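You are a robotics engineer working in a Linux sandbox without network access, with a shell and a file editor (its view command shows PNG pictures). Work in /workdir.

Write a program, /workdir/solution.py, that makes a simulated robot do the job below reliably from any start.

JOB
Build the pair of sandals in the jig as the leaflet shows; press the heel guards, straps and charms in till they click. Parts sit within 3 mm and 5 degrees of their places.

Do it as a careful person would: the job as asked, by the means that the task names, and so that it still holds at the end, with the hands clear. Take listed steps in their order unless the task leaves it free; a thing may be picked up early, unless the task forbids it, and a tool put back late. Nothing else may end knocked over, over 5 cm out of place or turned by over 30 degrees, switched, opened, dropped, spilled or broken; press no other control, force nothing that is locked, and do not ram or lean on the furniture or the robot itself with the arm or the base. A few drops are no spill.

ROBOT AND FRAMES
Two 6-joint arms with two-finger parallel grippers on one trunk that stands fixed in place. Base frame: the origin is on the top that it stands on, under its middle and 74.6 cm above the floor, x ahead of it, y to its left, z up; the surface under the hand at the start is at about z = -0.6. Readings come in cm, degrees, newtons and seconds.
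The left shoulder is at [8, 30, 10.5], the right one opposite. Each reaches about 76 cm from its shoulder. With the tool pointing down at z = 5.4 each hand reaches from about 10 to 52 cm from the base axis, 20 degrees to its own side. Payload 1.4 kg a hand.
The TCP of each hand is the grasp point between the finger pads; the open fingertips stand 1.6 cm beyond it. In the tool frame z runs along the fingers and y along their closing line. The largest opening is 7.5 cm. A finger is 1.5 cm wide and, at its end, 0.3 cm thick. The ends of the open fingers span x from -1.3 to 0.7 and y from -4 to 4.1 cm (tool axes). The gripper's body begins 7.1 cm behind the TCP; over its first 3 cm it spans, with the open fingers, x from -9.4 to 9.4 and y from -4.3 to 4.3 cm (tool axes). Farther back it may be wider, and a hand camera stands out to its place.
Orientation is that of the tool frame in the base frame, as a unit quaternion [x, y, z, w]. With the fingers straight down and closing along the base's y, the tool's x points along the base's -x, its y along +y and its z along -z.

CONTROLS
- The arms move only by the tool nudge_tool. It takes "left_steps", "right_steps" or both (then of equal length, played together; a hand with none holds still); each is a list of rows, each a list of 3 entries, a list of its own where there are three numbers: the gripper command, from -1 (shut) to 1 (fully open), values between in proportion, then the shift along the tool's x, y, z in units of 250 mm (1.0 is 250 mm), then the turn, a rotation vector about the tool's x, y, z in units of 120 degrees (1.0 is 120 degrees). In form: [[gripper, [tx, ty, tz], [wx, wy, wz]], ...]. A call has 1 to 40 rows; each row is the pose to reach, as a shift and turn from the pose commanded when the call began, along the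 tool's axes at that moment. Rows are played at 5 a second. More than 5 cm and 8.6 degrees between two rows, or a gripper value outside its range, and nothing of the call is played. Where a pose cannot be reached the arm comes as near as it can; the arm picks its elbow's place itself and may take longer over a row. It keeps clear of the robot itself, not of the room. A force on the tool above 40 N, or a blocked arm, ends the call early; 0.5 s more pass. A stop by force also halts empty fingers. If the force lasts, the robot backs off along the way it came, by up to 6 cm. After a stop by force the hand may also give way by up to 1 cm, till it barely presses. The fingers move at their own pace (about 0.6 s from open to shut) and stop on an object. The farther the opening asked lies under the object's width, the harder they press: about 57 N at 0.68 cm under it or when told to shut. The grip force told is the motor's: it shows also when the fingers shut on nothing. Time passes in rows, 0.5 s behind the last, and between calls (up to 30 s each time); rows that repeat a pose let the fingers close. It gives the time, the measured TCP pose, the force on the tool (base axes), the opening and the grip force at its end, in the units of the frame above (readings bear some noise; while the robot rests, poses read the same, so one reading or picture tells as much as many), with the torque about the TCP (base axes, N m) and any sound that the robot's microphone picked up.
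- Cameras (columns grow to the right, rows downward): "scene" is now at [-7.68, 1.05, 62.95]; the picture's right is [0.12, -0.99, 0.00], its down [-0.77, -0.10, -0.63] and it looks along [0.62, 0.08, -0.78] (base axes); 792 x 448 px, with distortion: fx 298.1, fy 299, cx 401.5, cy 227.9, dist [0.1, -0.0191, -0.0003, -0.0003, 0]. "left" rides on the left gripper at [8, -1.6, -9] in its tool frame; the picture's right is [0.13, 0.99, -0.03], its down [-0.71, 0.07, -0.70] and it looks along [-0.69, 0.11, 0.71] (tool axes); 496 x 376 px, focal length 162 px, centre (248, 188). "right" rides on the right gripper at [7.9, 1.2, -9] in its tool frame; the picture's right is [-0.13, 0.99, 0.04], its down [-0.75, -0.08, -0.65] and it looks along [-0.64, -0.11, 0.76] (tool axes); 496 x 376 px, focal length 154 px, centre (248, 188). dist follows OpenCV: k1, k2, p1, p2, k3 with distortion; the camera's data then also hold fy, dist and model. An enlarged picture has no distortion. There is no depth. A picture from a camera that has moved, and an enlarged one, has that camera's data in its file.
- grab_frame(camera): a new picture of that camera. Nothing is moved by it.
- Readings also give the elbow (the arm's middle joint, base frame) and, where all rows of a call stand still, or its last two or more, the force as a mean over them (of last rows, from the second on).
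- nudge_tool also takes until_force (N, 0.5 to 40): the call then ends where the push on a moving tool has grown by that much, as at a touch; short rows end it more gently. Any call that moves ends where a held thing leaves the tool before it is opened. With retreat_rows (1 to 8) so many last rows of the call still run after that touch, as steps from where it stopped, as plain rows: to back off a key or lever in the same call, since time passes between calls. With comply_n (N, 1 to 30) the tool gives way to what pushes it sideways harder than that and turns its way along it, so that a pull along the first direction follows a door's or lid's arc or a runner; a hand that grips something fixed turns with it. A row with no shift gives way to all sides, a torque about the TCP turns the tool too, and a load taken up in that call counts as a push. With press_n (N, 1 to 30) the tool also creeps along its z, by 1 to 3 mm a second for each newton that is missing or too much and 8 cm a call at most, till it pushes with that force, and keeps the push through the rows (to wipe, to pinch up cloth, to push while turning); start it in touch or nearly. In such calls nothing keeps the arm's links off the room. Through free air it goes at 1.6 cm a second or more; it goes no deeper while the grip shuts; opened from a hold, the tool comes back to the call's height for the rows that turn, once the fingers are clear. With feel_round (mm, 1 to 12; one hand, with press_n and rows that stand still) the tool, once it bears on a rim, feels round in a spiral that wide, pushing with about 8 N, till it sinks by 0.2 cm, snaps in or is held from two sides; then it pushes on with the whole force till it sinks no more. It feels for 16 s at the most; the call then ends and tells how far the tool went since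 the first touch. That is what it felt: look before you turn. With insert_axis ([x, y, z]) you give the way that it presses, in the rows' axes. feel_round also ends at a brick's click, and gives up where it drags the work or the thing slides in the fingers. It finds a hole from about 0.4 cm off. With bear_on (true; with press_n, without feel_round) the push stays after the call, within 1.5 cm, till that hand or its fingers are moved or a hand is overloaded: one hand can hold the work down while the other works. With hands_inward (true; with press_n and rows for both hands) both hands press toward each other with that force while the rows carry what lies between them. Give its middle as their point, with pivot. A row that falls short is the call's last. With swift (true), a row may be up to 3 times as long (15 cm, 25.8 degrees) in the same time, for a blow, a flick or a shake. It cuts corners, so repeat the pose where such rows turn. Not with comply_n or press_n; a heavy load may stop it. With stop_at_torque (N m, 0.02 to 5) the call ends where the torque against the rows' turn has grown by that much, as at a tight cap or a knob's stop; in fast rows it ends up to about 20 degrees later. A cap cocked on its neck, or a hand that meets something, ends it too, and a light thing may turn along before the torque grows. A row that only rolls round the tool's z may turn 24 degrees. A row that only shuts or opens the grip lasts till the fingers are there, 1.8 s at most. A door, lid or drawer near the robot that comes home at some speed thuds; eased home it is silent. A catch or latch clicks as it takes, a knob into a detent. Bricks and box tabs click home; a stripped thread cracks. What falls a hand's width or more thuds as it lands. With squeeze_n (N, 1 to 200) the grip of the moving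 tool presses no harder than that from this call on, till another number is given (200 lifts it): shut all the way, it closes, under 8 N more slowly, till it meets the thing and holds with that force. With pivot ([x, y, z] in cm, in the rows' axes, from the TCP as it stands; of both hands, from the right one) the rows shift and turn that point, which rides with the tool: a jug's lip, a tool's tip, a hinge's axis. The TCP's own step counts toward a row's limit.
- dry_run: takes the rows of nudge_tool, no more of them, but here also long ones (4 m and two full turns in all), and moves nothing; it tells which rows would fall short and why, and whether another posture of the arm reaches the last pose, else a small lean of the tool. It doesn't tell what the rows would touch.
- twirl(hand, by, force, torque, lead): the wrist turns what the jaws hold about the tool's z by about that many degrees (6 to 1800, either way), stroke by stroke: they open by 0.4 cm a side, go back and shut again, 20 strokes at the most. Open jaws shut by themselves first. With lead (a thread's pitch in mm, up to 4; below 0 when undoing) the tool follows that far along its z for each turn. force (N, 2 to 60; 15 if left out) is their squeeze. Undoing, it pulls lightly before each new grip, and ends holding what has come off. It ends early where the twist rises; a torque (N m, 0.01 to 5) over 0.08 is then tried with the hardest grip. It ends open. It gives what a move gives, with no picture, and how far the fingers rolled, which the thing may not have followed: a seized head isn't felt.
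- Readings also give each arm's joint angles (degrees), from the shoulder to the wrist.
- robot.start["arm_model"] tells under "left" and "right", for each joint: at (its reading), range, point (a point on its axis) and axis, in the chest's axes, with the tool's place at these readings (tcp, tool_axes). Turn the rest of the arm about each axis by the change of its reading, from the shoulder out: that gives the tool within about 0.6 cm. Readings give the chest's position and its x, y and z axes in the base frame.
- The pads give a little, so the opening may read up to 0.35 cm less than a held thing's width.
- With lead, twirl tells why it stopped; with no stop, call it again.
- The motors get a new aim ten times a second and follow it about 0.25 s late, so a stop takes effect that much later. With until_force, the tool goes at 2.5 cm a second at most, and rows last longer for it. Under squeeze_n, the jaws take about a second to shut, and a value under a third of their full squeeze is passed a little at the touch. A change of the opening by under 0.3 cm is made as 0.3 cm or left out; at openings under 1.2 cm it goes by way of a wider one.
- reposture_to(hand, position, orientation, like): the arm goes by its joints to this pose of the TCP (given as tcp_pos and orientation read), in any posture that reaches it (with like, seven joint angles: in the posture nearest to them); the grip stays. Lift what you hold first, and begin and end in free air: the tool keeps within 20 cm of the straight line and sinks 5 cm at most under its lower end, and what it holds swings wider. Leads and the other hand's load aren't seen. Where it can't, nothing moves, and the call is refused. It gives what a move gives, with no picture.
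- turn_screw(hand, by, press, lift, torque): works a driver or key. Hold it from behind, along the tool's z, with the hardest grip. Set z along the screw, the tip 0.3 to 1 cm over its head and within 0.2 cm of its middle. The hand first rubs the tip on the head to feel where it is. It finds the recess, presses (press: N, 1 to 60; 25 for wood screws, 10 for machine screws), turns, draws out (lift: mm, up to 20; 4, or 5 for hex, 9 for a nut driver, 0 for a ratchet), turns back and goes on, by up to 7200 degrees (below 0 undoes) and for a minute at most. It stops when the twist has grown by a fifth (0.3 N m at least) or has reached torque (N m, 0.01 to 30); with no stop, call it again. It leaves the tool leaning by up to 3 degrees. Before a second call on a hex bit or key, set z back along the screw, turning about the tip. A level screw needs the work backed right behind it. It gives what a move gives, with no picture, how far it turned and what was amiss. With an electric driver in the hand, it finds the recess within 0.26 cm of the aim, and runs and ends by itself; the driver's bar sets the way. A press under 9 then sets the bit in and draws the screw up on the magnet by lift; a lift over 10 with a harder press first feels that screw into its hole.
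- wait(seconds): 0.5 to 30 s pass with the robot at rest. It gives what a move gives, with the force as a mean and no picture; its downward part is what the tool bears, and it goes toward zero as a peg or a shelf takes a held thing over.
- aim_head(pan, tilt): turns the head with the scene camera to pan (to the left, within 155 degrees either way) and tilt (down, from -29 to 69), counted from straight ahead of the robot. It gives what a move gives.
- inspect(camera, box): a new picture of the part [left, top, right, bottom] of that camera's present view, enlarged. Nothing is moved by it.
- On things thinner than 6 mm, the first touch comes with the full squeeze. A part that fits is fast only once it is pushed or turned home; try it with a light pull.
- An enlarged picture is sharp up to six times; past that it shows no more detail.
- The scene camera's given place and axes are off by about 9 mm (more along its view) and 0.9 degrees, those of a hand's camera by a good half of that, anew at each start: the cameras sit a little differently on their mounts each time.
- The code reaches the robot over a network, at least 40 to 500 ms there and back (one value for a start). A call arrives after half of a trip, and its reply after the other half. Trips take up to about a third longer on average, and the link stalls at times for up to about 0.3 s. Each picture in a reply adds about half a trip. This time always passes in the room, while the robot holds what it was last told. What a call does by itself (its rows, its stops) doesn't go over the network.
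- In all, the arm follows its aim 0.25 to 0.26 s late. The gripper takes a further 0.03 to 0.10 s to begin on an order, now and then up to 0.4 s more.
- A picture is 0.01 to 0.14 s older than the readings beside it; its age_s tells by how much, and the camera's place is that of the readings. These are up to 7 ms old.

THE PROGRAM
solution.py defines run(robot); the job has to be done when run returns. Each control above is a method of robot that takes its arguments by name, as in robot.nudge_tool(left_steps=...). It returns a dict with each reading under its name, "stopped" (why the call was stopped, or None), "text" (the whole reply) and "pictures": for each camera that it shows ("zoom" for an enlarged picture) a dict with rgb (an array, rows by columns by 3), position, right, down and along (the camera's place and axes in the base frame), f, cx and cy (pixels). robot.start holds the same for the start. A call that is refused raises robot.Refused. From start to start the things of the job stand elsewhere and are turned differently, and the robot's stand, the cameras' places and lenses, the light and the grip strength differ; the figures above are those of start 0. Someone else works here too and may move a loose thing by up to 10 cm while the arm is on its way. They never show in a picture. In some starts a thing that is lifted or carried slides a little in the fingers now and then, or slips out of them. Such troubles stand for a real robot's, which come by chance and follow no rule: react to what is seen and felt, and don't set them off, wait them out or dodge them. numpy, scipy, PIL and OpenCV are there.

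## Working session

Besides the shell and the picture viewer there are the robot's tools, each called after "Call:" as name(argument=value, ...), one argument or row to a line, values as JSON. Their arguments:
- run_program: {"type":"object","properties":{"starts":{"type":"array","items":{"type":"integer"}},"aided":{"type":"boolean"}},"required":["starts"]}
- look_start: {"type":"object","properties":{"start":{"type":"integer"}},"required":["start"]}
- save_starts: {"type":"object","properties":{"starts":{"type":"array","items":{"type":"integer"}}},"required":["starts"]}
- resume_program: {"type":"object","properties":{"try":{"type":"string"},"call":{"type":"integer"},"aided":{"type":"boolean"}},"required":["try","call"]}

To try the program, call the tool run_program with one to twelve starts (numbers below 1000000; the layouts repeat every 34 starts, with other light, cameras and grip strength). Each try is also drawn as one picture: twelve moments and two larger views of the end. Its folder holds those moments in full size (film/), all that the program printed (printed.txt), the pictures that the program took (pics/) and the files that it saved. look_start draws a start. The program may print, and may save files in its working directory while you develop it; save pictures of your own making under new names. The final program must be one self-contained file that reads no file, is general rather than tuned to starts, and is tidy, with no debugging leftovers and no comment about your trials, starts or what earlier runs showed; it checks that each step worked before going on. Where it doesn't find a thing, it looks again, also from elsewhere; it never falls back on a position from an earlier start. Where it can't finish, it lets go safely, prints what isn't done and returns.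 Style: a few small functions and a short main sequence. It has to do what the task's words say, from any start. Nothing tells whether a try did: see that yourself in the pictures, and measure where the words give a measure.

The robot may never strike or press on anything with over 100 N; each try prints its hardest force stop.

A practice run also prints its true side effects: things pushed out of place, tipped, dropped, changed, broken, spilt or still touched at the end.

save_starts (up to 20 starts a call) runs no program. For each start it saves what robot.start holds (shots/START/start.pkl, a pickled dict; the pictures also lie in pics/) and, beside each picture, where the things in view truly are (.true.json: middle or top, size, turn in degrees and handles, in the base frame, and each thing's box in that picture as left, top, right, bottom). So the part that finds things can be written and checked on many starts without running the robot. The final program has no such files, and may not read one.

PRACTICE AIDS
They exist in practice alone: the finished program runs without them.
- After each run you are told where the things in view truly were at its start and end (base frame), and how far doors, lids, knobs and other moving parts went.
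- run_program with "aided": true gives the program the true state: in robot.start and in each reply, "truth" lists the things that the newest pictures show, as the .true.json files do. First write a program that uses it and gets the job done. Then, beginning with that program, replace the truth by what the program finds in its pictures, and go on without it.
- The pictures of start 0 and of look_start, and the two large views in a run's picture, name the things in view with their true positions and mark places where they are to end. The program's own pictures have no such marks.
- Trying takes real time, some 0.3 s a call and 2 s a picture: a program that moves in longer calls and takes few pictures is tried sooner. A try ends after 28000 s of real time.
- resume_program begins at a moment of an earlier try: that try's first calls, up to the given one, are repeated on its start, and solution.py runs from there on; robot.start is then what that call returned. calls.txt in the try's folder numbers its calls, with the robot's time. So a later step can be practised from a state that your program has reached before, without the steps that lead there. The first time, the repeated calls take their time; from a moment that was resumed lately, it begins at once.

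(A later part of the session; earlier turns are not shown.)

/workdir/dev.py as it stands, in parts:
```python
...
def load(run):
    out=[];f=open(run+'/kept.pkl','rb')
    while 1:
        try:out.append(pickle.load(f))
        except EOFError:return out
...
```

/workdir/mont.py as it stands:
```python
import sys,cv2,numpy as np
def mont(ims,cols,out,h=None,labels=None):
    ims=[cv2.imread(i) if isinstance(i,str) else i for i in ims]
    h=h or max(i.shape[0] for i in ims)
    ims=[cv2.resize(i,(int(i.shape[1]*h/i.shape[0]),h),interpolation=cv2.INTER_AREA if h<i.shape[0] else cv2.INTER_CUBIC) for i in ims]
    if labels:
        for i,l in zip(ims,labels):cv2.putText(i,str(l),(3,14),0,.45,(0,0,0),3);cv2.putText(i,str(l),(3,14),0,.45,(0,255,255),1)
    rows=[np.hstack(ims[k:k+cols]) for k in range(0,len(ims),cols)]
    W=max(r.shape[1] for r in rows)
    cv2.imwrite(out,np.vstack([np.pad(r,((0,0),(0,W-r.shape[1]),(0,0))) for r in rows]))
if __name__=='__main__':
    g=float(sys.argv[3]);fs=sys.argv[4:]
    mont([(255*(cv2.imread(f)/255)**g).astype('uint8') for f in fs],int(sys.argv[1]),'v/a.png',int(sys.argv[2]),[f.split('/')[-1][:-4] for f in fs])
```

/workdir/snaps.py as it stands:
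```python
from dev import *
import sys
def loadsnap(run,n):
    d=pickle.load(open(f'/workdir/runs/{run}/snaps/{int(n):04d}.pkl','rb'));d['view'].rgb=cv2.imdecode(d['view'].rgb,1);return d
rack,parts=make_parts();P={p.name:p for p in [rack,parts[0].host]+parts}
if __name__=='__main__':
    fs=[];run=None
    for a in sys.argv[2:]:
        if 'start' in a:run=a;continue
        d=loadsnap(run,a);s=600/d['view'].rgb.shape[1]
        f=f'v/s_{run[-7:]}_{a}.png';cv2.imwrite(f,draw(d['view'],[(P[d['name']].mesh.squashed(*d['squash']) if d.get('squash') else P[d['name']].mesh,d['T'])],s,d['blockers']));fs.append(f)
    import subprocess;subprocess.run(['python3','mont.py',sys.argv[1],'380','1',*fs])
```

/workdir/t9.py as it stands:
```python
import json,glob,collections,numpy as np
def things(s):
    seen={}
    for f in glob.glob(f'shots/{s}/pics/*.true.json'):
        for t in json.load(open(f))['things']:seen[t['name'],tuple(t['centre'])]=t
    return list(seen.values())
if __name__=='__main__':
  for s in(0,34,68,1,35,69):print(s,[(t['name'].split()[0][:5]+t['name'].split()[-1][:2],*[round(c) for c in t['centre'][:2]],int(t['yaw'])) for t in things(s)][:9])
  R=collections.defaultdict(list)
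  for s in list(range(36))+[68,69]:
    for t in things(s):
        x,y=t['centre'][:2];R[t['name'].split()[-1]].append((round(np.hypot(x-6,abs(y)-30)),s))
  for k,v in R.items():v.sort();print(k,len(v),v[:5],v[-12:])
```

```bash
cd /workdir && cat src/3_*.py src/5_*.py
```

```text
# ------------------------------------------------------------------ fitting shapes to pictures

def camera_pose(picture):
    u, _, v = np.linalg.svd(np.array([picture['right'], picture['down'], picture['along']], float).T)
    return pose(picture['position'], u @ v)


class View:
    """A picture with the pose of its camera, and how light grey looks to that camera."""

    def __init__(self, picture, T, white=np.full(3, 150.)):
        self.rgb, self.T, self.white, self.blurs = picture['rgb'], T, white, {}
        self.focal = np.array([picture['f'], picture.get('fy') or picture['f']])
        self.centre = np.array([picture['cx'], picture['cy']]) - .5
        self.lens = np.zeros(2) if picture.get('dist') is None else picture['dist'][:2]
        self.size = np.array(self.rgb.shape[1::-1])

    def pixels(self, seen):
        """Pixels of points that are given in the camera's frame."""
        ray = seen[..., :2] / np.maximum(seen[..., 2:], 1e-3)
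        if any(self.lens):
            r2 = np.minimum((ray * ray).sum(-1, keepdims=True), 3)
            ray = ray * (1 + self.lens[0] * r2 + self.lens[1] * r2 * r2)
        return ray * self.focal + self.centre

    def project(self, points):
        return self.pixels(move(inv(self.T), points))

    def shows(self, pixels, border=0):
        return ((pixels >= border) & (pixels <= self.size - 1 - border)).all(-1)

    def cropped(self, point, size):
        left, top, right, bottom = zoom_box(self, point, size, 20)
        part = copy.copy(self)
        part.rgb, part.centre, part.blurs = self.rgb[top:bottom, left:right], self.centre - (left, top), {}
        part.size = np.array(part.rgb.shape[1::-1])
        return part

    def blurred(self, scale):
        if scale not in self.blurs:
            self.blurs[scale] = cv2.GaussianBlur(self.rgb.astype('f'), (0, 0), .7 * scale)
        return self.blurs[scale]


def zoom_box(view, point, size, least):
    """The pixels that hold the ball of this size around the point."""
    seen = move(inv(view.T), point)
    half = np.maximum(least, view.focal[0] * size / 2 * np.hypot(seen[:2], seen[2]) / max(seen[2], 3) ** 2)
    half = np.minimum(half, view.size / 2)
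    middle = np.clip(view.project(point), half, view.size - half)
    return np.r_[middle - half, middle + half].round().astype(int).tolist()


def hidden(points, triangles):
    """Which points lie behind the back faces among the triangles, seen from the origin."""
    volume = np.linalg.det(triangles)
    triangles, volume = triangles[volume > 1e-9], volume[volume > 1e-9].astype('f')
    a, b, c = (points.astype('f') @ np.cross(triangles[:, i - 1], triangles[:, i]).T.astype('f') for i in range(3))
    nearer = (1 - .04 / norm(points, axis=1)).astype('f')[:, None]
    return ((a >= 0) & (b >= 0) & (c >= 0) & ((a + b + c) * nearer > volume)).any(1)


Edges = namedtuple('Edges', 'index pixels normals outline weight')


def edges(mesh, T, view, blockers=None):
    """The edge samples in sight; on the outline, their normals point outward."""
    C = inv(view.T) @ T
    sight = unit(inv(C)[:3, 3] - mesh.points)
    front1, front2 = (mesh.face1 * sight).sum(1), (mesh.face2 * sight).sum(1)
    outline = (front1 * front2 < 0) & mesh.convex
    crease = mesh.sharp & (front1 > .05) & (front2 > .05)
    seen = move(C, mesh.points)
    pixels = view.pixels(seen)
    i = np.flatnonzero((outline | crease) & (mesh.weight > 0) & (seen[:, 2] > 2) & view.shows(pixels, 3))
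    triangles = move(C, mesh.tri)
    if blockers is not None:
        triangles = np.r_[triangles, move(inv(view.T), blockers)]
    i = i[~hidden(seen[i], triangles)]
    along = view.pixels(seen[i] + .01 * mesh.along[i] @ C[:3, :3].T) - pixels[i]
    length = np.minimum(1, 100 * norm(along, axis=1) * seen[i, 2] / view.focal[0])
    normals = unit(along)[:, ::-1] * (-1, 1) * np.where(front1[i] > 0, 1, -1)[:, None]
    return Edges(i, pixels[i], normals, outline[i], length * mesh.weight[i])


def scan(view, found, scale):
    """Offsets (pixels) and strengths of the picture's edges across each sample."""
    steps = np.arange(-9, 10) * scale
    across, along = found.normals[:, None, None], found.normals[:, None, None, ::-1] * (1, -1)
    grid = found.pixels[:, None, None] + across * steps[:, None, None] + along * scale * np.array([[-1.2], [0], [1.2]])
    colours = cv2.remap(view.blurred(scale), grid.astype('f').reshape(len(grid), -1, 2), None, cv2.INTER_LINEAR,
                        borderMode=cv2.BORDER_REPLICATE).reshape(len(grid), -1, 3, 3).mean(2)
    change = colours[:, 2:] - colours[:, :-2]
    contrast = np.sqrt((change.mean(2) ** 2 + 3 * change.var(2)) / (colours[:, 1:-1].mean(2) + 15))
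    a, b, c = contrast[:, :-2], contrast[:, 1:-1], contrast[:, 2:]
    peak = (b > a) & (b >= c)
    offsets = steps[2:-2] + scale * peak * (c - a) / np.maximum(2 * (2 * b - a - c), 1e-6)
    return offsets, peak * b * b / (b * b + .5)


def match_edges(mesh, T, view, found, offsets, strengths, width):
    """For each sample: how its pixel follows the pose, the miss to its likeliest edge, and that edge's worth."""
    points = move(T, mesh.points[found.index])
    seen = move(inv(view.T), points)
    pixels, normals = view.pixels(seen), found.normals
    misses = offsets - ((pixels - found.pixels) * normals).sum(1)[:, None]
    worths = strengths * np.exp(-.5 * (misses / width) ** 2)
    best = np.arange(len(points)), worths.argmax(1)
    slope = np.c_[normals * view.focal, -(normals * (pixels - view.centre)).sum(1)] / seen[:, 2:] @ view.T[:3, :3].T
    slopes = np.c_[slope, np.radians(np.cross(points - T[:3, 3], slope))]
    return np.c_[slopes, misses[best], worths[best], found.weight]


def fit(mesh, guess, views, spread, blockers=None, scales=(4, 2, 1, 1), axes=np.eye(3), start=None):
    """The pose near the guess at which the shape's edges lie on those in the views, and the share that do."""
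    T = guess if start is None else start
    prior = np.kron(np.eye(2), axes.T) / np.array(spread)[:, None]
    prior = prior.T @ prior
    for scale in scales:
        scans = [(view, edges(mesh, T, view, blockers)) for view in views]
        scans = [(view, found, *scan(view, found, scale)) for view, found in scans if len(found.index) > 5]
        if not scans:
            return T, 0.
        for width in scale * np.array([3, 2.2, 1.6, 1.2, .9, .7]):
            rows = np.vstack([match_edges(mesh, T, *s, width) for s in scans])
            slopes, (miss, worth, weight) = rows[:, :6], rows[:, 6:].T
            trusted = slopes.T * weight * worth / (worth + .15) / (4 * width * width)
            T = nudged(T, np.linalg.solve(prior + trusted @ slopes, trusted @ miss - prior @ gap(guess, T)))
    return T, weight @ worth / weight.sum()


def edge_field(image):
    """Each pixel's edge strength (0 to 1) and the doubled angle of its gradient, as a complex number."""
    image = image.astype('f')
    grey = image.mean(2, keepdims=True)
    image = grey + 1.7 * (image - grey)
    slope = (cv2.Sobel(image, -1, 1, 0) + 1j * cv2.Sobel(image, -1, 0, 1)) / 4
    field = (slope * slope).mean(2) / (grey[..., 0] + 15)
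    return field / (abs(field) + 1)


# Hue (degrees), its tolerance and the range of saturation, after white balance
COLOURS = {'blue': (-153, 20, .3, 9), 'pink': (-15, 16, .25, .8), 'cream': (53, 14, .27, .62), 'orange': (32, 13, .5, 9),
           'teal': (178, 18, .3, 9), 'yellow': (53, 12, .58, 9), 'green': (115, 25, .3, 9), 'red': (2, 15, .5, 9),
           'purple': (-88, 25, .22, 9), 'white': (0, 999, -1, .09), 'dark': (0, 999, -1, .25)}


def chroma(balanced):
    """Colour as a complex number: its angle is the hue, its length the saturation."""
    red, green, blue = np.moveaxis(np.log(balanced + .03), -1, 0)
    return red - (green + blue) / 2 + .866j * (green - blue)


def tint(balanced, colour):
    """How much each pixel looks like this colour, from 0 to 1."""
    hue, tolerance, least, most = COLOURS[colour]
    c = chroma(balanced)
    off = np.degrees(np.angle(c * np.exp(-1j * np.radians(hue)).astype('F')))
    inside = np.minimum(abs(c) - least, most - abs(c)) / .1 + .5
    level = balanced.max(-1)
    bright = {'white': level - .45, 'dark': np.minimum(.62 - level, 9 * level)}.get(colour, level - .08) / .15
    return (np.exp(-(off / tolerance) ** 4) * inside.clip(0, 1) * bright.clip(0, 1)).astype('f')


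def evidence(image, white, colour, border):
    """Maps of how well an outline (16 directions) or a crease (8) would lie on each pixel."""
    image = cv2.GaussianBlur(image.astype('f'), (0, 0), .6)
    field, shade = edge_field(image), tint(image / white.astype('f'), colour)
    ways = np.exp(2j * np.pi * np.arange(16) / 16).astype('F')
    creases = [abs(field) * ((field / (abs(field) + 1e-6) / way ** 2).real.clip(0, 1)) ** 2 for way in ways[:8]]
    outlines = []
    for k, way in enumerate(ways):
        inside, outside = (ndimage.shift(shade, (step * way.imag, step * way.real), order=1) for step in (1.8, -1.8))
        outlines.append(creases[k % 8] + inside * (1 - outside) - .6)
    maps = [cv2.GaussianBlur(m.astype('f'), (0, 0), .8) for m in outlines + [.6 * (c - .2) for c in creases]]
    return np.pad(maps, ((0, 0), (border, border), (border, border)))


def search(mesh, poses, view, reach, colour, blockers=None, detail=50):
    """Slides each pose across the view, by up to `reach` cm, to where it matches best: scores and poses."""
    depth = move(inv(view.T), move(poses[0], mesh.middle))[2]
    scale = min(1., detail * depth / (mesh.size * view.focal[0]))
    per_cm = scale * view.focal[0] / depth
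    r = int(reach * per_cm) + 1
    small = cv2.resize(view.rgb, None, fx=scale, fy=scale, interpolation=cv2.INTER_AREA)
    windows = np.lib.stride_tricks.sliding_window_view(evidence(small, view.white, colour, r + 1), (2 * r + 1,) * 2, (1, 2))
    scores, slid = [], []
    for T in poses:
        found = edges(mesh, T, view, blockers)
        x, y = ((found.pixels + .5) * scale + .5).round().astype(int).T
        way = np.round(np.arctan2(*found.normals.T[::-1]) * 8 / np.pi).astype(int)
        total = np.tensordot(found.weight.astype('f'), windows[np.where(found.outline, way % 16, 16 + way % 8), y, x], 1)
        dy, dx = np.unravel_index(total.argmax(), total.shape)
        scores.append(total.max() * mesh.step / (3 * mesh.size))
        slid.append(pose(view.T[:3, :2] @ (dx - r, dy - r) / per_cm) @ T)
    return np.array(scores), np.array(slid)


def best_pose(part, poses, view, reach, spread, tries=4, blockers=None):
    """The best fit among the poses that match best when slid across the view: its score and the pose."""
    scores, slid = search(part.mesh, poses, view, reach, part.colour, blockers)
    pixel = part.mesh.size * view.focal[0] / norm(slid[0, :3, 3] - view.T[:3, 3]) / 50
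    scales = np.maximum(1, np.array([1.5, 1, .6, .3]) * pixel)
    fits = [fit(part.mesh, slid[i], [view], spread, blockers, scales) for i in np.argsort(-scores)[:tries]]
    fitted = np.array([T for T, _ in fits])
    scores = (search(part.mesh, fitted, view, 0, part.colour, blockers)[0] + [share for _, share in fits]) / 2
    return scores.max(), fitted[scores.argmax()]


# ------------------------------------------------------------------ maps of the table

TABLE = np.array([(-60, -43), (60, 37)])  # its corners; walls stand at its left and far edges


class Chart:
    """A regular grid over part of the table; rows run along y."""

    def __init__(self, low, high, step):
        self.low, self.step = np.asarray(low, float), step
        self.shape = tuple(np.round((np.asarray(high) - low) / step).astype(int)[::-1] + 1)

    def cells(self, points):
        return (np.asarray(points)[..., :2] - self.low) / self.step

    def points(self, height=0.):
        y, x = np.indices(self.shape, 'f')
        return np.dstack([x * self.step + self.low[0], y * self.step + self.low[1], np.full_like(x, height)])

    def lookup(self, image, points):
        x, y = np.moveaxis(np.nan_to_num(self.cells(points)).round().astype(int), -1, 0)
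        return image[y.clip(0, self.shape[0] - 1), x.clip(0, self.shape[1] - 1)]

    def paint(self, image, outline, value):
        cv2.fillPoly(image, [np.round(self.cells(outline) * 16).astype('int32')], float(value), shift=4)


def stitch(tiles, focal=1200):
    """One large picture from enlarged ones that share their camera."""
    corners = np.array([(np.array([(0, 0), t['rgb'].shape[1::-1]]) - (t['cx'], t['cy'])) * focal / t['f'] for t in tiles])
    low = corners.min((0, 1))
    size = (corners.max((0, 1)) - low).astype(int).tolist()
    rgb = np.zeros((*size[::-1], 3), 'uint8')
    for tile, (first, _) in zip(tiles, corners):
        zoom = focal / tile['f']
        cv2.warpAffine(tile['rgb'], np.c_[zoom * np.eye(2), first - low + (zoom - 1) / 2], size, rgb, borderMode=cv2.BORDER_TRANSPARENT)
    return dict(tiles[0], rgb=rgb, f=focal, cx=-low[0], cy=-low[1])


def from_above(view, chart, height):
    """What the view shows on the level plane at this height, and where it shows anything."""
    pixels = view.project(chart.points(height)).astype('f')
    image = cv2.remap(view.rgb, pixels, None, cv2.INTER_LINEAR)
    return image.astype('f'), view.shows(pixels) & image.any(-1)


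def match_outlines(view, chart, height, outlines, turns):
    """For each cell: how well level outlines at this height, centred there, lie on edges, and at which turn."""
    image, shown = from_above(view, chart, height)
    field = edge_field(cv2.GaussianBlur(image, (0, 0), .6)) * ndimage.binary_erosion(shown, iterations=3)
    shape = [fft.next_fast_len(n + int(16 / chart.step)) for n in chart.shape]
    spectrum = fft.fft2(ndimage.gaussian_filter(field, .8).astype('F'), shape)
    corners = [o @ (1, 1j) for o in outlines]
    sides = [(a, b - a, int(abs(b - a) / chart.step * 2) + 1) for c in corners for a, b in zip(c, np.roll(c, -1))]
    samples = np.concatenate([a + span * (np.arange(n) + .5) / n for a, span, n in sides]) / chart.step
    normals = np.concatenate([np.full(n, -span ** 2 / abs(span) / n) for _, span, n in sides])
    best, best_turn = np.full(chart.shape, -1, 'f'), np.zeros(chart.shape, 'f')
    for angle in turns:
        way, template = np.exp(1j * np.radians(angle)), np.zeros(shape, 'F')
        at = samples * way
        np.add.at(template, (at.imag.round().astype(int), at.real.round().astype(int)), normals * way ** 2 / abs(normals).sum())
        score = fft.ifft2(spectrum * fft.fft2(template).conj()).real[:chart.shape[0], :chart.shape[1]]
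        best_turn[score > best] = angle
        best = np.maximum(best, score)
    return best, best_turn


def peaks(chart, height, score, turns, count, apart):
    """The best matches that lie this far apart, as (score, pose)."""
    score, found = score.copy(), []
    for _ in range(count):
        y, x = np.unravel_index(score.argmax(), score.shape)
        found.append((score[y, x], pose((*(chart.low + chart.step * np.array([x, y])), height)) @ turn('z', turns[y, x])))
        cv2.circle(score, (int(x), int(y)), int(apart / chart.step), -1, -1)
    return found


def find_jig(view):
    """The jig's pose in the frame that the view's camera is given in."""
    chart = Chart((10, -50), (66, 50), .35)
    fits = match_outlines(view, chart, .5, [PLATE, *POCKETS], np.arange(-150, -29, 3))
    score, T = peaks(chart, .5 - JIG_TOP, *fits, 1, 1)[0]
    return T, score


PLAN = Chart(*TABLE, .16)


def silhouette(view, points, height=.6):
    """Mask, on the plan of the table at this height, of what these points' hull hides in the view."""
    eye = view.T[:3, 3]
    flat = eye + (points - eye) * (eye[2] - height) / np.maximum(eye[2] - points[:, 2:], 1)
    mask = np.zeros(PLAN.shape, 'uint8')
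    PLAN.paint(mask, cv2.convexHull(flat[:, :2].astype('f'))[:, 0], 1)
    return cv2.dilate(mask, np.ones((5, 5), 'uint8')) > 0


def not_table(balanced, shown):
    """Mask of the plan's cells that do not have the table's colour."""
    soft = cv2.GaussianBlur(balanced, (0, 0), 1.2)
    colour, level = chroma(soft), soft.mean(-1)
    sample = shown & (abs(colour) > .07) & (level > .5)
    usual = np.median(colour.real[sample]) + 1j * np.median(colour.imag[sample])
    plain = (abs(colour - usual) < .05 + .2 * abs(usual)) & (level > .4 * np.median(level[sample]))
    return ndimage.binary_opening(shown & ~plain, iterations=2)


def thick_parts(mask, radius):
    """The portion of a mask on the plan that discs of this radius can cover."""
    core = ndimage.distance_transform_edt(mask) * PLAN.step > radius
    return ndimage.distance_transform_edt(~core) * PLAN.step < radius + .5 if core.any() else core


def likely_spots(part, balanced, allowed):
    """Points on the plan where a patch of the part's size and colour shows."""
    shade, sigma = tint(balanced, part.colour), part.mesh.size / 5 / PLAN.step
    if part.colour == 'white':
        field = edge_field(150 * cv2.GaussianBlur(balanced, (0, 0), .6)) * allowed
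        busy = ndimage.gaussian_filter(abs(field), sigma) - abs(ndimage.gaussian_filter(field, sigma))
        likeness = 3 * busy * cv2.GaussianBlur(shade * allowed, (0, 0), sigma / 2)
    else:
        likeness = cv2.GaussianBlur(shade * allowed, (0, 0), sigma) - .8 * cv2.blur(shade, (int(7 * sigma),) * 2) * (part.kind != 'rack')
    spots = peaks(PLAN, .6, likeness, 0 * likeness, 8, part.mesh.size / 2)
    return [T[:3, 3] for score, T in spots if score > max(.05, .3 * spots[0][0])]


def outline_poses(part, view, allowed):
    """For each good match of a long flat part's outline: both ways round that it may lie."""
    top, bottom = part.mesh.hull[:, 2].max(), part.mesh.hull[:, 2].min()
    chart = Chart(*TABLE, .3)
    score, turns = match_outlines(view, chart, top - bottom, part.outlines, np.arange(0, 360, 5))
    spots = peaks(chart, -bottom, score * PLAN.lookup(allowed, chart.points()), turns, 6, 5)
    return [T @ turn('z', [-2, 0, 2, 178, 180, 182]) for _, T in spots]


def lowered(mesh, T, eye, support):
    """The pose, slid along the line of sight till the shape rests on the support's height."""
    sight = unit(move(T, mesh.middle) - eye)
    steps = np.arange(-6, 6, .02)[:, None] * sight
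    clearance = move(T, mesh.hull)[:, 2].min() + steps[:, 2] - Room.chart.lookup(support, move(T, mesh.middle) + steps)
    return pose(steps[np.argmax(clearance <= 0)]) @ T if clearance.min() <= 0 else T


def matches(part, view, pose_sets, support, reach):
    """Score and pose of the best fit from each set of poses."""
    found = []
    for poses in pose_sets:
        middle = move(poses[0], part.mesh.middle)
        if all(norm((middle - place)[:2]) > 2 for place in part.wrong_places):
            poses = np.array([lowered(part.mesh, T, view.T[:3, 3], support) for T in poses])
            found.append(best_pose(part, poses, view.cropped(middle, 1.7 * part.mesh.size + 1), reach, (.5, .5, .1, 2, 2, 10), 2))
    return [(score, T) for score, T in found if score > .4]


def best_assignment(group, options):
    """One pose or None for each of these like parts, no two in the same place."""
    def worth(choice):
        places = [move(T, part.mesh.middle) for part, (_, T) in zip(group, choice) if T is not None]
        apart = all(norm(a - b) > 2.5 for a, b in itertools.combinations(places, 2))
        return sum(score for score, _ in choice) * apart
    return [T for _, T in max(itertools.product(*(found + [(.1, None)] for found in options)), key=worth)]


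def find_parts(view, wanted, known, ground, covered):
    """Looks for the wanted parts, the large ones first. Returns the mask of other things on the table."""
    image, shown = from_above(view, PLAN, .6)
    balanced, heights, known = image / view.white.astype('f'), ground.copy(), list(known)
    shapes = [silhouette(view, move(thing.T, thing.mesh.hull)) for thing in known]
    foreign = not_table(balanced, shown) & ~covered
    for thing in known:
        stamp(heights, thing.mesh, thing.T)

    def kin(part):
        return -round(part.mesh.size), part.kind, part.colour

    def clutter():
        return ndimage.binary_fill_holes(foreign & ~np.any(shapes, 0))
    for _, group in itertools.groupby(sorted(wanted, key=kin), kin):
        group = list(group)
        part = group[0]
        allowed = shown & ~thick_parts(clutter(), 2.4 if part.mesh.size < 5 else 6)
        allowed &= ~np.any([shape & (thing.colour == part.colour) for thing, shape in zip(known, shapes)], 0)
        if part.outlines is None:
            spots = likely_spots(part, balanced, allowed & ~(covered & (part.colour in ('white', 'dark'))))
            sets, reach = [part.poses_at(spot, 8 + 30 / part.mesh.size) for spot in spots], .3 * part.mesh.size
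        else:
            sets, reach = outline_poses(part, view, allowed & ~shapes[0]), .5
        support = heights if part.outlines is None and part.kind != 'rack' else 0 * heights
        options = [matches(one, view, sets, support, reach) for one in group]
        log('options', part.name, [[round(float(s), 2) for s, _ in o] for o in options])  # DEV
        for one, T in zip(group, best_assignment(group, options)):
            one.T, one.seen_closely = T, False
            if T is not None:
                known.append(one)
                shapes.append(silhouette(view, move(T, one.mesh.hull)))
                stamp(heights, one.mesh, T)
    return clutter(), covered | ~shown


def clutter_heights(clutter):
    """Guesses the height of unknown things from their breadth; the broadest is the leaflet, which leans back."""
    inner = np.pad(clutter[6:-6, 6:-6], 6)
    labels, count = ndimage.label(ndimage.binary_opening(inner, iterations=3))
    radii = PLAN.step * np.array([0, *ndimage.maximum(ndimage.distance_transform_edt(labels), labels, np.arange(count) + 1)])
    leaflet = np.isin(labels, np.flatnonzero(np.bincount(labels.ravel()) * PLAN.step ** 2 > 400)) & (labels > 0)
    heights = np.where(radii > 2.2, 10, 1.5 * radii)[labels]
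    slope = 2 + 1.3 * PLAN.step * np.maximum.accumulate(leaflet).cumsum(0)
    return np.where(slope > 2, slope, heights).astype('f')
```

```bash
cd /workdir && ./L 042_start7 "TEXT|push" | head -90; ls runs/042_start7 runs/042_start7/film runs/042_start7/snaps | tr '\n' ' '
```

```text
614 ALL DONE
616 rec orange strap .96 [-.17 .07 .01 .06 .22 .03] tilt .23 low -.0
616 direct orange strap left 2.43 sole [-5. 2.98] tilt .0 .0 tool 12.0 12.0 lean 0 w 5.6 6.7
619 refit orange strap .82 [.06 -.09 .08 -.29 .33 -.22]
625 gripped orange strap width 3.26 of 5.6 force 5.3 [-.01 -.01 .01 -.05 .02 .01]
627 refit orange strap .74 [-.02 .05 -.01 -.02 .1 .45]
627 put orange strap left sole 1.3 lean .0 grasp off [-.43 -.01 -.48 .65 -1.09 .25]
630 refit orange strap .71 [.02 .04 .01 .27 -.26 -.07]
631 refit left sole .64 [.17 .03 -.02 .12 1.17 .47]
636 depth -.07 [.11 .4 .06 .87 -.76 -.24]
637 depth -.08 [.07 .29 .07 1.29 -.41 .27]
638 depth -.08 [.1 .28 .07 1.13 -.56 .04]
640 refit orange strap .62 [-.03 .04 .02 .45 .41 -.38]
641 refit left sole .61 [.2 .09 -.03 .07 1.43 .08]
646 depth -.08 [.08 .21 .07 .5 -.77 -.16]
647 depth -.13 [.13 .14 .13 1.16 -.13 .31]
648 depth -.07 [.01 .16 .06 .88 -.51 .18]
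650 refit orange strap .72 [.03 .02 .01 .26 -.3 .09]
651 refit left sole .59 [.21 .08 -. .11 1.51 .16]
655 depth .48 [.06 .02 -.48 -.05 .03 .17]
659 refit left sole .59 [.16 .12 -.02 .09 1.48 .2]
660 refit orange strap .7 [.02 .04 .16 .57 -1.19 .62]
660 misfit orange strap .04 .24 .63 clicked False
664 push 6.8 [2.2, -1.1, 7.1] [-.03 -.07 -.05 -.79 .33 -.02]
665 push 13.6 [3.8, -1.5, 13.2] [-.04 -.07 -.14 -.81 .43 .01]
666 TEXT heard: snap
666 push 20.4 [.6, -.7, 18.9] [-.09 -.05 -.3 -.66 .25 -.05]
670 refit left sole .63 [.05 .13 -.15 .41 2.37 .22]
671 refit orange strap .63 [.01 -.05 .1 -.46 -1.47 1.17]
671 misfit orange strap .06 .2 1.16 clicked True
674 rec teal strap .89 [.1 .1 .17 .34 -.23 .41] tilt .41 low .14
674 direct teal strap right 6.04 sole [5. 2.98] tilt .0 .0 tool 18.0 18.0 lean 0 w 5.84 6.94
677 refit teal strap .72 [-.04 .13 .05 .14 -.51 -.11]
683 gripped teal strap width 5.7 of 5.84 force .5 [. -.02 -. -.03 .01 -.11]
685 refit teal strap .15 [.05 -.04 .05 1.06 1.74 1.43]
686 refit teal strap .14 [.35 -.14 .12 1.76 2.29 4.25]
686 TROUBLE teal strap the teal strap does not sit in the hand as it should
691 rec teal strap .92 [-.19 -.43 -.22 -.72 -.24 1.34] tilt .66 low .33
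691 direct teal strap right 6.04 sole [5. 2.98] tilt .0 .0 tool 18.0 18.0 lean 0 w 5.84 6.94
694 refit teal strap .21 [-.2 .29 -.05 -.4 .42 -4.77]
694 TROUBLE teal strap the teal strap has moved
696 rec teal strap .91 [.01 .13 .14 .13 -.47 -.03] tilt .48 low .11
696 direct teal strap right 6.24 sole [5. 2.98] tilt .0 .0 tool 18.0 18.0 lean 0 w 5.84 6.94
699 refit teal strap .75 [.05 .17 .1 .12 -.42 -.13]
706 gripped teal strap width 5.66 of 5.84 force .1 [. -. -.05 -.08 .01 -.02]
708 refit teal strap .19 [-.05 -.08 .03 -.62 1.72 -1.97]
709 refit teal strap .17 [-.05 -.15 .24 -3.65 2.66 -2.55]
709 TROUBLE teal strap the teal strap does not sit in the hand as it should
714 rec teal strap .91 [.1 -.37 .02 .36 .04 -1.4] tilt .7 low .31
714 direct teal strap right 6.35 sole [5. 2.98] tilt .0 .0 tool 24.0 24.0 lean 0 w 5.84 6.94
717 refit teal strap .17 [-.08 .13 -.01 -3.09 1.46 -4.96]
717 TROUBLE teal strap the teal strap has moved
719 rec teal strap .92 [.03 .08 .29 .43 -.33 -.05] tilt .54 low .26
719 direct teal strap right 6.35 sole [5. 2.98] tilt .0 .0 tool 24.0 24.0 lean 0 w 5.84 6.94
722 refit teal strap .49 [.08 .24 .07 -.58 -.37 .25]
726 gripped teal strap width 5.7 of 5.84 force .4 [-.09 -.01 -.02 -.06 -.01 .12]
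728 refit teal strap .34 [.05 . -.25 -1.34 -2.73 -.67]
729 refit teal strap .66 [. .05 -.36 .86 -.12 -.46]
729 put teal strap right sole .39 lean .0 grasp off [-.08 -. -.31 -.79 .34 -.03]
732 refit teal strap .61 [-. -.06 -.2 -.02 -.32 -.09]
733 refit right sole .82 [.01 .08 -.03 .12 -.02 -.57]
738 depth .09 [.01 .07 -.09 .29 .33 .11]
739 depth .38 [.08 -.09 -.38 .26 .47 .37]
743 refit right sole .87 [.01 .1 -.04 -.09 .01 -.27]
744 refit teal strap .76 [-.03 -.04 .1 .22 .01 -.32]
744 misfit teal strap .06 .11 .32 clicked False
749 push 6.8 [1.9, 3.8, 7.9] [.07 .08 .24 -.09 -.09 -.1]
750 push 13.6 [2.3, .8, 14.7] [-.01 -.04 .13 -.12 -.14 .1]
751 TEXT heard: snap
751 push 20.4 [1.0, 1.0, 20.1] [-.02 -.14 -.05 .21 -.24 .1]
755 refit right sole .62 [-.11 -.01 .06 .3 .85 .01]
756 refit teal strap .75 [.03 -.08 -.12 -.45 -.98 .68]
756 misfit teal strap .06 -.04 .68 clicked True
runs/042_start7: calls.txt ck0614.pkl ck0660.pkl ck0671.pkl ck0689.pkl ck0694.pkl ck0712.pkl ck0717.pkl ck0744.pkl ck0756.pkl film film.png log.txt pics printed.txt snaps solution.py  runs/042_start7/film: 00_957s.png 01_1011s.png 02_1065s.png 03_1122s.png 04_1182s.png 05_1245s.png 06_1245s.png 07_1313s.png 08_1383s.png 09_1457s.png 10_1534s.png 11_1568s.png  runs/042_start7/snaps: 0616.pkl 0619.pkl 0627.pkl 0630.pkl 0631.pkl 0640.pkl 0641.pkl 0650.pkl 0651.pkl 0659.pkl 0660.pkl 0670.pkl 0671.pkl 0674.pkl 0677.pkl 0685.pkl 0686.pkl 0691.pkl 0694.pkl 0696.pkl 0699.pkl 0708.pkl 0709.pkl 0714.pkl 0717.pkl 0719.pkl 0722.pkl 0728.pkl 0729.pkl 0732.pkl 0733.pkl 0743.pkl 0744.pkl 0755.pkl 0756.pkl 
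```

```bash
cd /workdir && export OPENBLAS_NUM_THREADS=1 && python3 snaps.py 3 042_start7 631 641 651 659 670 755; cat runs/042_start7/printed.txt | head; grep -n "" runs/042_start7/calls.txt | sed -n '612,640p' | cut -c1-150
```

```text
teal strap: the teal strap does not sit in the hand as it should
teal strap: the teal strap has moved
teal strap: the teal strap does not sit in the hand as it should
teal strap: the teal strap has moved
612:612 1251.7 s nudge_tool
613:613 1251.9 s inspect
614:614 1252.1 s inspect
615:615 1255.9 s nudge_tool
616:616 1256.2 s inspect
617:617 1258.3 s nudge_tool
618:618 1260.6 s nudge_tool
619:619 1260.8 s inspect
620:620 1262.9 s nudge_tool
621:621 1266.6 s nudge_tool
622:622 1270.1 s nudge_tool
623:623 1273.3 s nudge_tool
624:624 1276.6 s nudge_tool
625:625 1280.2 s nudge_tool
626:626 1282.3 s nudge_tool
627:627 1282.4 s inspect
628:628 1288.2 s nudge_tool
629:629 1291.1 s nudge_tool
630:630 1291.2 s inspect
631:631 1291.5 s inspect
632:632 1294.9 s nudge_tool
633:633 1298.2 s nudge_tool
634:634 1301.4 s nudge_tool
635:635 1304.7 s nudge_tool
636:636 1308.2 s nudge_tool
637:637 1313.4 s nudge_tool
638:638 1318.6 s nudge_tool
639:639 1321.1 s nudge_tool
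640:640 1321.3 s inspect
```

View /workdir/v/a.png

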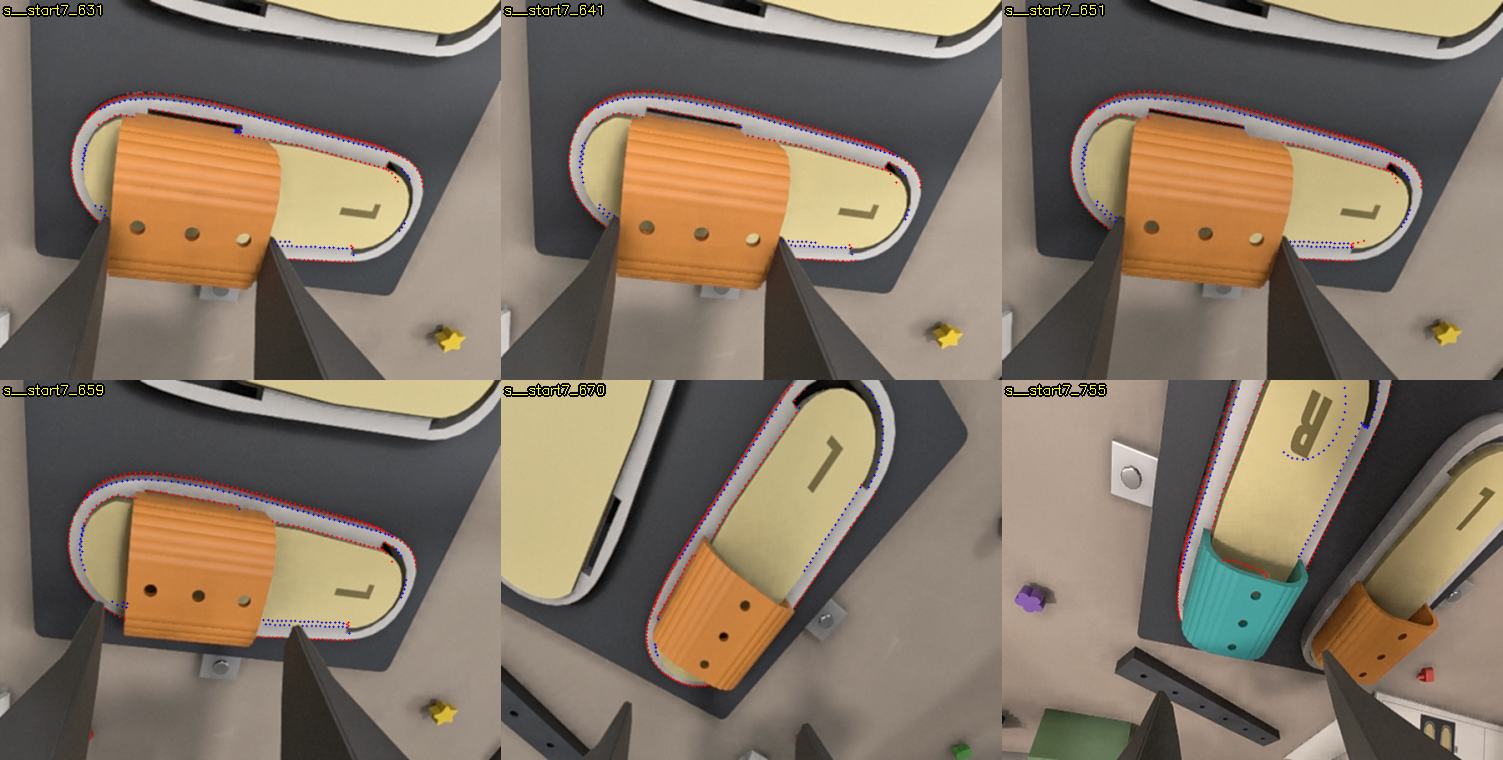

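View /workdir/runs/042_start7/film.png

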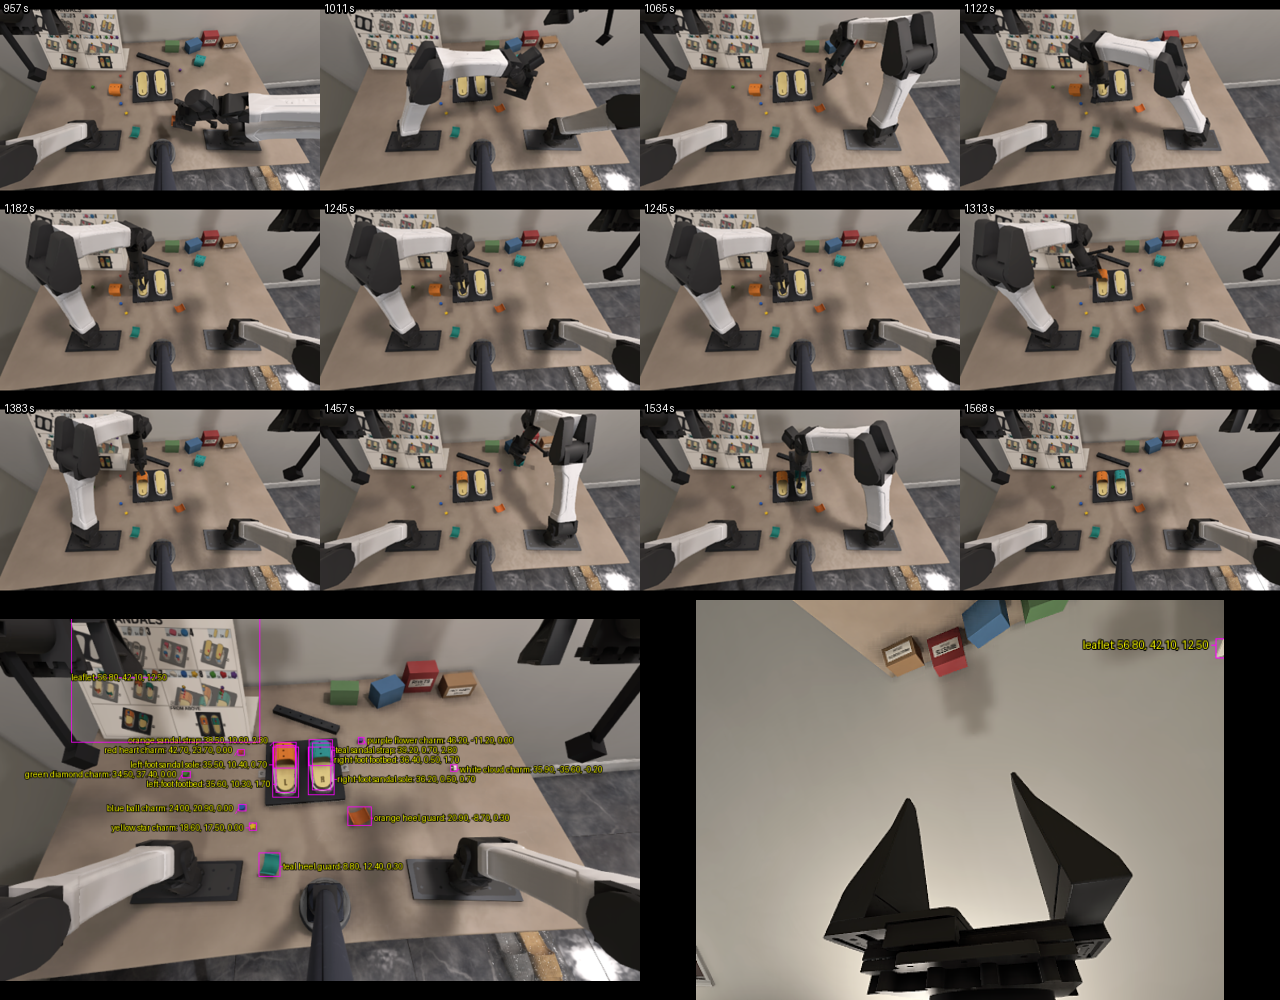

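```bash
cd /workdir && export OPENBLAS_NUM_THREADS=1; cat dev.py | head -60; cat kin.py; ls shots/0 shots/0/pics; python3 -c "
import json;d=json.load(open('shots/0/pics/000_scene.true.json'));print(json.dumps(d)[:900])"
```

```text
from sandals import *
import pickle,glob,time
from mont import mont
np.set_printoptions(precision=2,suppress=True,linewidth=170)
def show(im,f='v/a.png',g=.75):cv2.imwrite(f,(255*(np.clip(im,0,255)/255)**g).astype('uint8')[...,::-1])
def bgr(im,g=.75):return np.ascontiguousarray((255*(np.clip(im,0,255)/255)**g).astype('uint8')[...,::-1])
def draw(view,items,scale=1,blockers=None):
    im=cv2.resize(bgr(view.rgb),None,fx=scale,fy=scale,interpolation=cv2.INTER_CUBIC)
    for m,T in items:
        e=edges(m,T,view,blockers)
        for p,o in zip(e.pixels,e.outline):cv2.circle(im,tuple(int(round((c+.5)*scale-.5)) for c in p),1,(0,0,255) if o else (255,0,0),-1)
    return im
def unpack(p):
    if p['rgb'].ndim<3:p['rgb']=cv2.imdecode(p['rgb'],1)
    return p
def load(run):
    out=[];f=open(run+'/kept.pkl','rb')
    while 1:
        try:out.append(pickle.load(f))
        except EOFError:return out
SURVEYS=sorted(glob.glob('runs/018_start*'),key=lambda r:int(r.split('start')[1]))
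def survey_of(run):
    D=load(run);w=[d for d in D if d['tag']=='whole'][0]
    pic=stitch([unpack(d['pictures']['zoom']) for d in D if d['tag']=='tile'])
    v=View(pic,w['T'],w['white']);G=v.T@inv(camera_pose(w['pictures']['scene']))
    return v,w,G
def handview(d):return View(unpack(d['pictures']['zoom']),d['T'],d['white'])
class FakeRobot:
    Refused=ValueError
    def __init__(s,n):s.start=pickle.load(open(f'/workdir/shots/{n}/start.pkl','rb'))
    def reposture_to(s,**k):return s.start
def fake_arms(n,stand,qs=None):
    r=FakeRobot(n);arms=[Arm(r,s,stand) for s in('left','right')];arms[0].other,arms[1].other=arms[::-1]
    for a,q in zip(arms,qs or [np.array([0,-30,79,75,0,0.])]*2):a.read=a.command=np.array(q)
    return arms
"""offline kinematic run of the whole planner: python3 kin.py layouts... [-v]"""
from dev import *
import sys,sandals,os
from t9 import things
S=sandals;LOG=[]
S.log=lambda *a:LOG.append(' '.join(str(round(float(x),1) if isinstance(x,(float,np.floating)) else x) for x in a))
S.print=lambda *a:0
def play(s,c,**k):s.read=s.command=np.array(c[-1]);s.reply=dict(s.reply,text='click');s.width=s.opening if not s.load else s.width
def grip(s,o,q=200):s.opening=o;s.width=o or sys._getframe(1).f_locals.get('plan',Move(*[0]*6)).width
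def sync(s):s.command=s.read
Arm.play,Arm.grip,Arm.synchronise=play,grip,sync
S.refit=lambda b,a,t,sp,guess=None,*r,**k:(t.T if guess is None else guess,1.)
def recognise(b,a,p):p.seen_closely=True;return True
S.recognise=recognise
def find(s,p):raise Trouble('LOST '+p.name)
Bench.find=find
def layout(n):
    f='/tmp/layout%d.pkl'%n
    real=sorted(glob.glob('/workdir/layouts/%d.pkl'%n))
    if real:return pickle.load(open(real[0],'rb'))
    if os.path.exists(f):return pickle.load(open(f,'rb'))
    rack,parts=make_parts();r='runs/018_start%d'%n;R=np.random.default_rng(n)
    if os.path.exists(r):stand=[d for d in load(r) if d['tag']=='whole'][0]['stand'];F,U=pickle.load(open(r+'/found.pkl','rb'))
    else:
        pic=FakeRobot(n).start['pictures']['scene'];T,sc=find_jig(View(pic,camera_pose(pic)));stand=inv(T)
        U=((Room.chart.points()[...,1]>25)*10).astype('f');F={'rack':pose((0,14.5,0))}
    tr=things(n);z0=min(t['foot_top_z'][0] for t in tr);H=bare_table(stand);stamp(H,rack.mesh,F['rack'])
    for p in sorted(parts,key=lambda p:-p.mesh.size):
        key=[k for k in p.name.split() if not(p.kind=='cushion' and k in('left','right'))];m=[t for t in tr if all(k in t['name'] for k in key)]
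        if F.get(p.name) is None:
            if m:t=m[0];tr.remove(t);at=move(stand,t['centre']);yaw=t['yaw']+heading(stand);rest=min(p.rests,key=lambda d:abs(tilt(righted(d))-t['tilt']))
            else:
                free=ndimage.distance_transform_edt(H==0)*.2
                while 1:
                    at=move(stand,(R.uniform(12,50),R.uniform(-45,45),0))
                    if Room.chart.lookup(free,at)>1.5 and at[1]<20:break
                yaw=R.uniform(0,360);rest=p.rests[R.integers(len(p.rests))]
            T=pose(at)@turn('z',yaw)@righted(rest)@pose(-p.mesh.middle);pts=move(T,p.mesh.points)
            F[p.name]=lift(-pts[:,2].min()+(Room.chart.lookup(H,pts).max() if p.kind=='charm' else 0))@T
        stamp(H,p.mesh,F[p.name])
    pickle.dump((stand,F,U),open(f,'wb'));return stand,F,U
def bench(n):
    stand,F,U=layout(n);b=Bench.__new__(Bench);b.stand=stand;b.arms=fake_arms(n,stand);b.rack,b.parts=make_parts();b.jig=b.parts[0].host;b.ground=bare_table(stand);b.clutter=U;b.active=b.arms[1]
    for a in b.arms:a.home=a.q
    for p in [b.rack]+b.parts:p.T=F[p.name]
    for p in sorted([b.rack]+b.parts,key=lambda p:-p.mesh.size):p.T=b.at_rest(p,p.T)
    return b
if __name__=='__main__':
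    for n in [int(a) for a in sys.argv[1:] if a[0]!='-']:
        b=bench(n);t0=time.time();out=[];total=0
        for p in b.parts:
            LOG.clear()
            try:install(b,p)
            except Trouble as e:
                out.append('FAIL %s: %s'%(p.name,{l.split(p.name,1)[1][1:].replace(p.name,'it') for l in LOG if 'TROUBLE' in l}));p.T=p.seats[0];p.placed=True
                for a in b.arms:a.load=None
            else:out+=list({'(%s)'%l[8:] for l in LOG if 'TROUBLE' in l})
            total+=sum(l.startswith((' aside',' direct',' drag')) for l in LOG)
            if '-v' in sys.argv:print('\n'.join(l for l in LOG if l.startswith((' aside',' direct',' drag','TROUBLE'))))
        print(n,'%.0fs'%(time.time()-t0),total,'moves',*out,flush=True)
shots/0:
pics
start.pkl

shots/0/pics:
000_left.json
000_left.png
000_left.true.json
000_right.json
000_right.png
000_right.true.json
000_scene.json
000_scene.png
000_scene.true.json
{"time_s": 0.0, "things": [{"name": "left-foot sandal sole", "centre": [42.6, -45.7, 0.5], "size": [7.0, 17.0, 2.1], "yaw": -108.0, "tilt": 0, "foot_top_z": [-0.6, 1.5], "box": [594, 219, 630, 277]}, {"name": "round heel cushion", "centre": [41.9, 19.6, -0.2], "size": [3.0, 3.0, 0.8], "yaw": 24.0, "tilt": 0, "foot_top_z": [-0.6, 0.2], "box": [350, 222, 362, 231]}, {"name": "square toe cushion", "centre": [21.4, 4.5, -0.2], "size": [3.4, 3.0, 0.8], "yaw": 162.0, "tilt": 0, "foot_top_z": [-0.6, 0.2], "box": [394, 294, 410, 310]}, {"name": "left-foot footbed", "centre": [20.2, 20.3, -0.1], "size": [4.9, 15.6, 0.9], "yaw": 94.0, "tilt": 0, "foot_top_z": [-0.6, 0.3], "box": [314, 269, 346, 336]}, {"name": "right-foot sandal sole", "centre": [35.5, 40.5, 0.5], "size": [7.0, 17.0, 2.1], "yaw": -61.0, "tilt": 0, "foot_top_z": [-0.6, 1.5], "box":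 [253, 211, 288, 266]}, {"name": "round heel cushio
```

```bash
cd /workdir && export OPENBLAS_NUM_THREADS=1 && cat t9.py | head -20; python3 - <<'E'
from t9 import things
from collections import Counter,defaultdict
import numpy as np
C=defaultdict(Counter);far=[]
for n in range(34):
    for t in things(n):
        C[t['name']][round(t['tilt']/3)*3]+=1
        c=np.array(t['centre'][:2]);r=min(np.linalg.norm(c-(6,30)),np.linalg.norm(c-(6,-30)))
        if r>52 or r<14:far.append((n,t['name'].replace(' charm','').replace('sandal ',''),round(r),t['tilt']))
for k,v in C.items():print(k,dict(v))
print(far)
E
```

```text
import json,glob,collections,numpy as np
def things(s):
    seen={}
    for f in glob.glob(f'shots/{s}/pics/*.true.json'):
        for t in json.load(open(f))['things']:seen[t['name'],tuple(t['centre'])]=t
    return list(seen.values())
if __name__=='__main__':
  for s in(0,34,68,1,35,69):print(s,[(t['name'].split()[0][:5]+t['name'].split()[-1][:2],*[round(c) for c in t['centre'][:2]],int(t['yaw'])) for t in things(s)][:9])
  R=collections.defaultdict(list)
  for s in list(range(36))+[68,69]:
    for t in things(s):
        x,y=t['centre'][:2];R[t['name'].split()[-1]].append((round(np.hypot(x-6,abs(y)-30)),s))
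  for k,v in R.items():v.sort();print(k,len(v),v[:5],v[-12:])
left-foot sandal sole {0: 34}
round heel cushion {0: 66}
square toe cushion {0: 67}
left-foot footbed {0: 34}
right-foot sandal sole {0: 33}
right-foot footbed {0: 34}
orange heel guard {90: 33}
orange sandal strap {0: 34}
yellow star charm {0: 31, 90: 2, 45: 1}
blue ball charm {24: 1, 0: 31, 180: 1}
white cloud charm {90: 33, 180: 1}
teal heel guard {90: 34}
teal sandal strap {0: 34}
purple flower charm {0: 29, 90: 3, 45: 1}
red heart charm {90: 7}
[(0, 'right-foot footbed', 53, 0), (0, 'teal strap', 11, 0), (0, 'purple flower', 54, 0), (1, 'teal heel guard', 13, 90), (1, 'purple flower', 55, 0), (2, 'yellow star', 61, 0), (2, 'white cloud', 52, 90), (2, 'teal heel guard', 54, 90), (2, 'teal strap', 59, 0), (3, 'white cloud', 55, 90), (4, 'square toe cushion', 14, 0), (4, 'round heel cushion', 11, 0), (4, 'square toe cushion', 53, 0), (4, 'teal strap', 13, 0), (5, 'round heel cushion', 59, 0), (5, 'right-foot sole', 61, 0), (5, 'round heel cushion', 64, 0), (5, 'purple flower', 62, 0), (6, 'blue ball', 56, 0), (6, 'purple flower', 54, 0), (8, 'round heel cushion', 10, 0), (8, 'white cloud', 56, 90), (8, 'teal strap', 60, 0), (9, 'square toe cushion', 9, 0), (9, 'orange heel guard', 59, 90), (9, 'teal heel guard', 57, 90), (9, 'red heart', 61, 90), (10, 'teal strap', 57, 0), (11, 'square toe cushion', 13, 0), (11, 'yellow star', 64, 0), (11, 'teal heel guard', 62, 90), (12, 'round heel cushion', 62, 0), (12, 'orange heel guard', 59, 90), (13, 'round heel cushion', 12, 0), (13, 'round heel cushion', 10, 0), (13, 'blue ball', 52, 0), (14, 'orange heel guard', 56, 90), (15, 'round heel cushion', 10, 0), (15, 'square toe cushion', 56, 0), (15, 'yellow star', 54, 0), (15, 'blue ball', 57, 0), (15, 'white cloud', 57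, 90), (16, 'right-foot footbed', 13, 0), (16, 'blue ball', 63, 0), (17, 'round heel cushion', 52, 0), (17, 'round heel cushion', 61, 0), (18, 'orange strap', 56, 0), (18, 'teal heel guard', 9, 90), (19, 'orange heel guard', 14, 90), (19, 'teal heel guard', 60, 90), (19, 'purple flower', 52, 0), (20, 'square toe cushion', 12, 0), (20, 'square toe cushion', 52, 0), (20, 'teal heel guard', 60, 90), (21, 'round heel cushion', 9, 0), (21, 'orange heel guard', 57, 90), (21, 'orange strap', 53, 0), (21, 'purple flower', 58, 0), (22, 'square toe cushion', 14, 0), (22, 'round heel cushion', 55, 0), (23, 'round heel cushion', 12, 0), (23, 'square toe cushion', 9, 0), (23, 'teal heel guard', 55, 90), (23, 'purple flower', 12, 0), (24, 'orange strap', 64, 0), (24, 'purple flower', 58, 0), (25, 'orange strap', 60, 0), (25, 'blue ball', 58, 0), (26, 'right-foot footbed', 13, 0), (26, 'yellow star', 58, 0), (26, 'teal strap', 57, 0), (27, 'blue ball', 58, 0), (28, 'orange heel guard', 60, 90), (28, 'yellow star', 59, 0), (28, 'blue ball', 54, 0), (29, 'square toe cushion', 55, 0), (29, 'white cloud', 59, 90), (29, 'teal strap', 14, 0), (30, 'square toe cushion', 9, 0), (30, 'yellow star', 60, 0), (30, 'white cloud', 58, 90), (30, 'teal heel guard', 57, 90), (32, 'left-foot sole', 55, 0), (32, 'round heel cushion', 13, 0), (32, 'square toe cushion', 54, 0), (32, 'orange strap', 59, 0), (32, 'yellow star', 63, 0), (32, 'purple flower', 56, 0), (33, 'orange strap', 62, 0), (33, 'yellow star', 58, 0), (33, 'white cloud', 56, 90)]
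```

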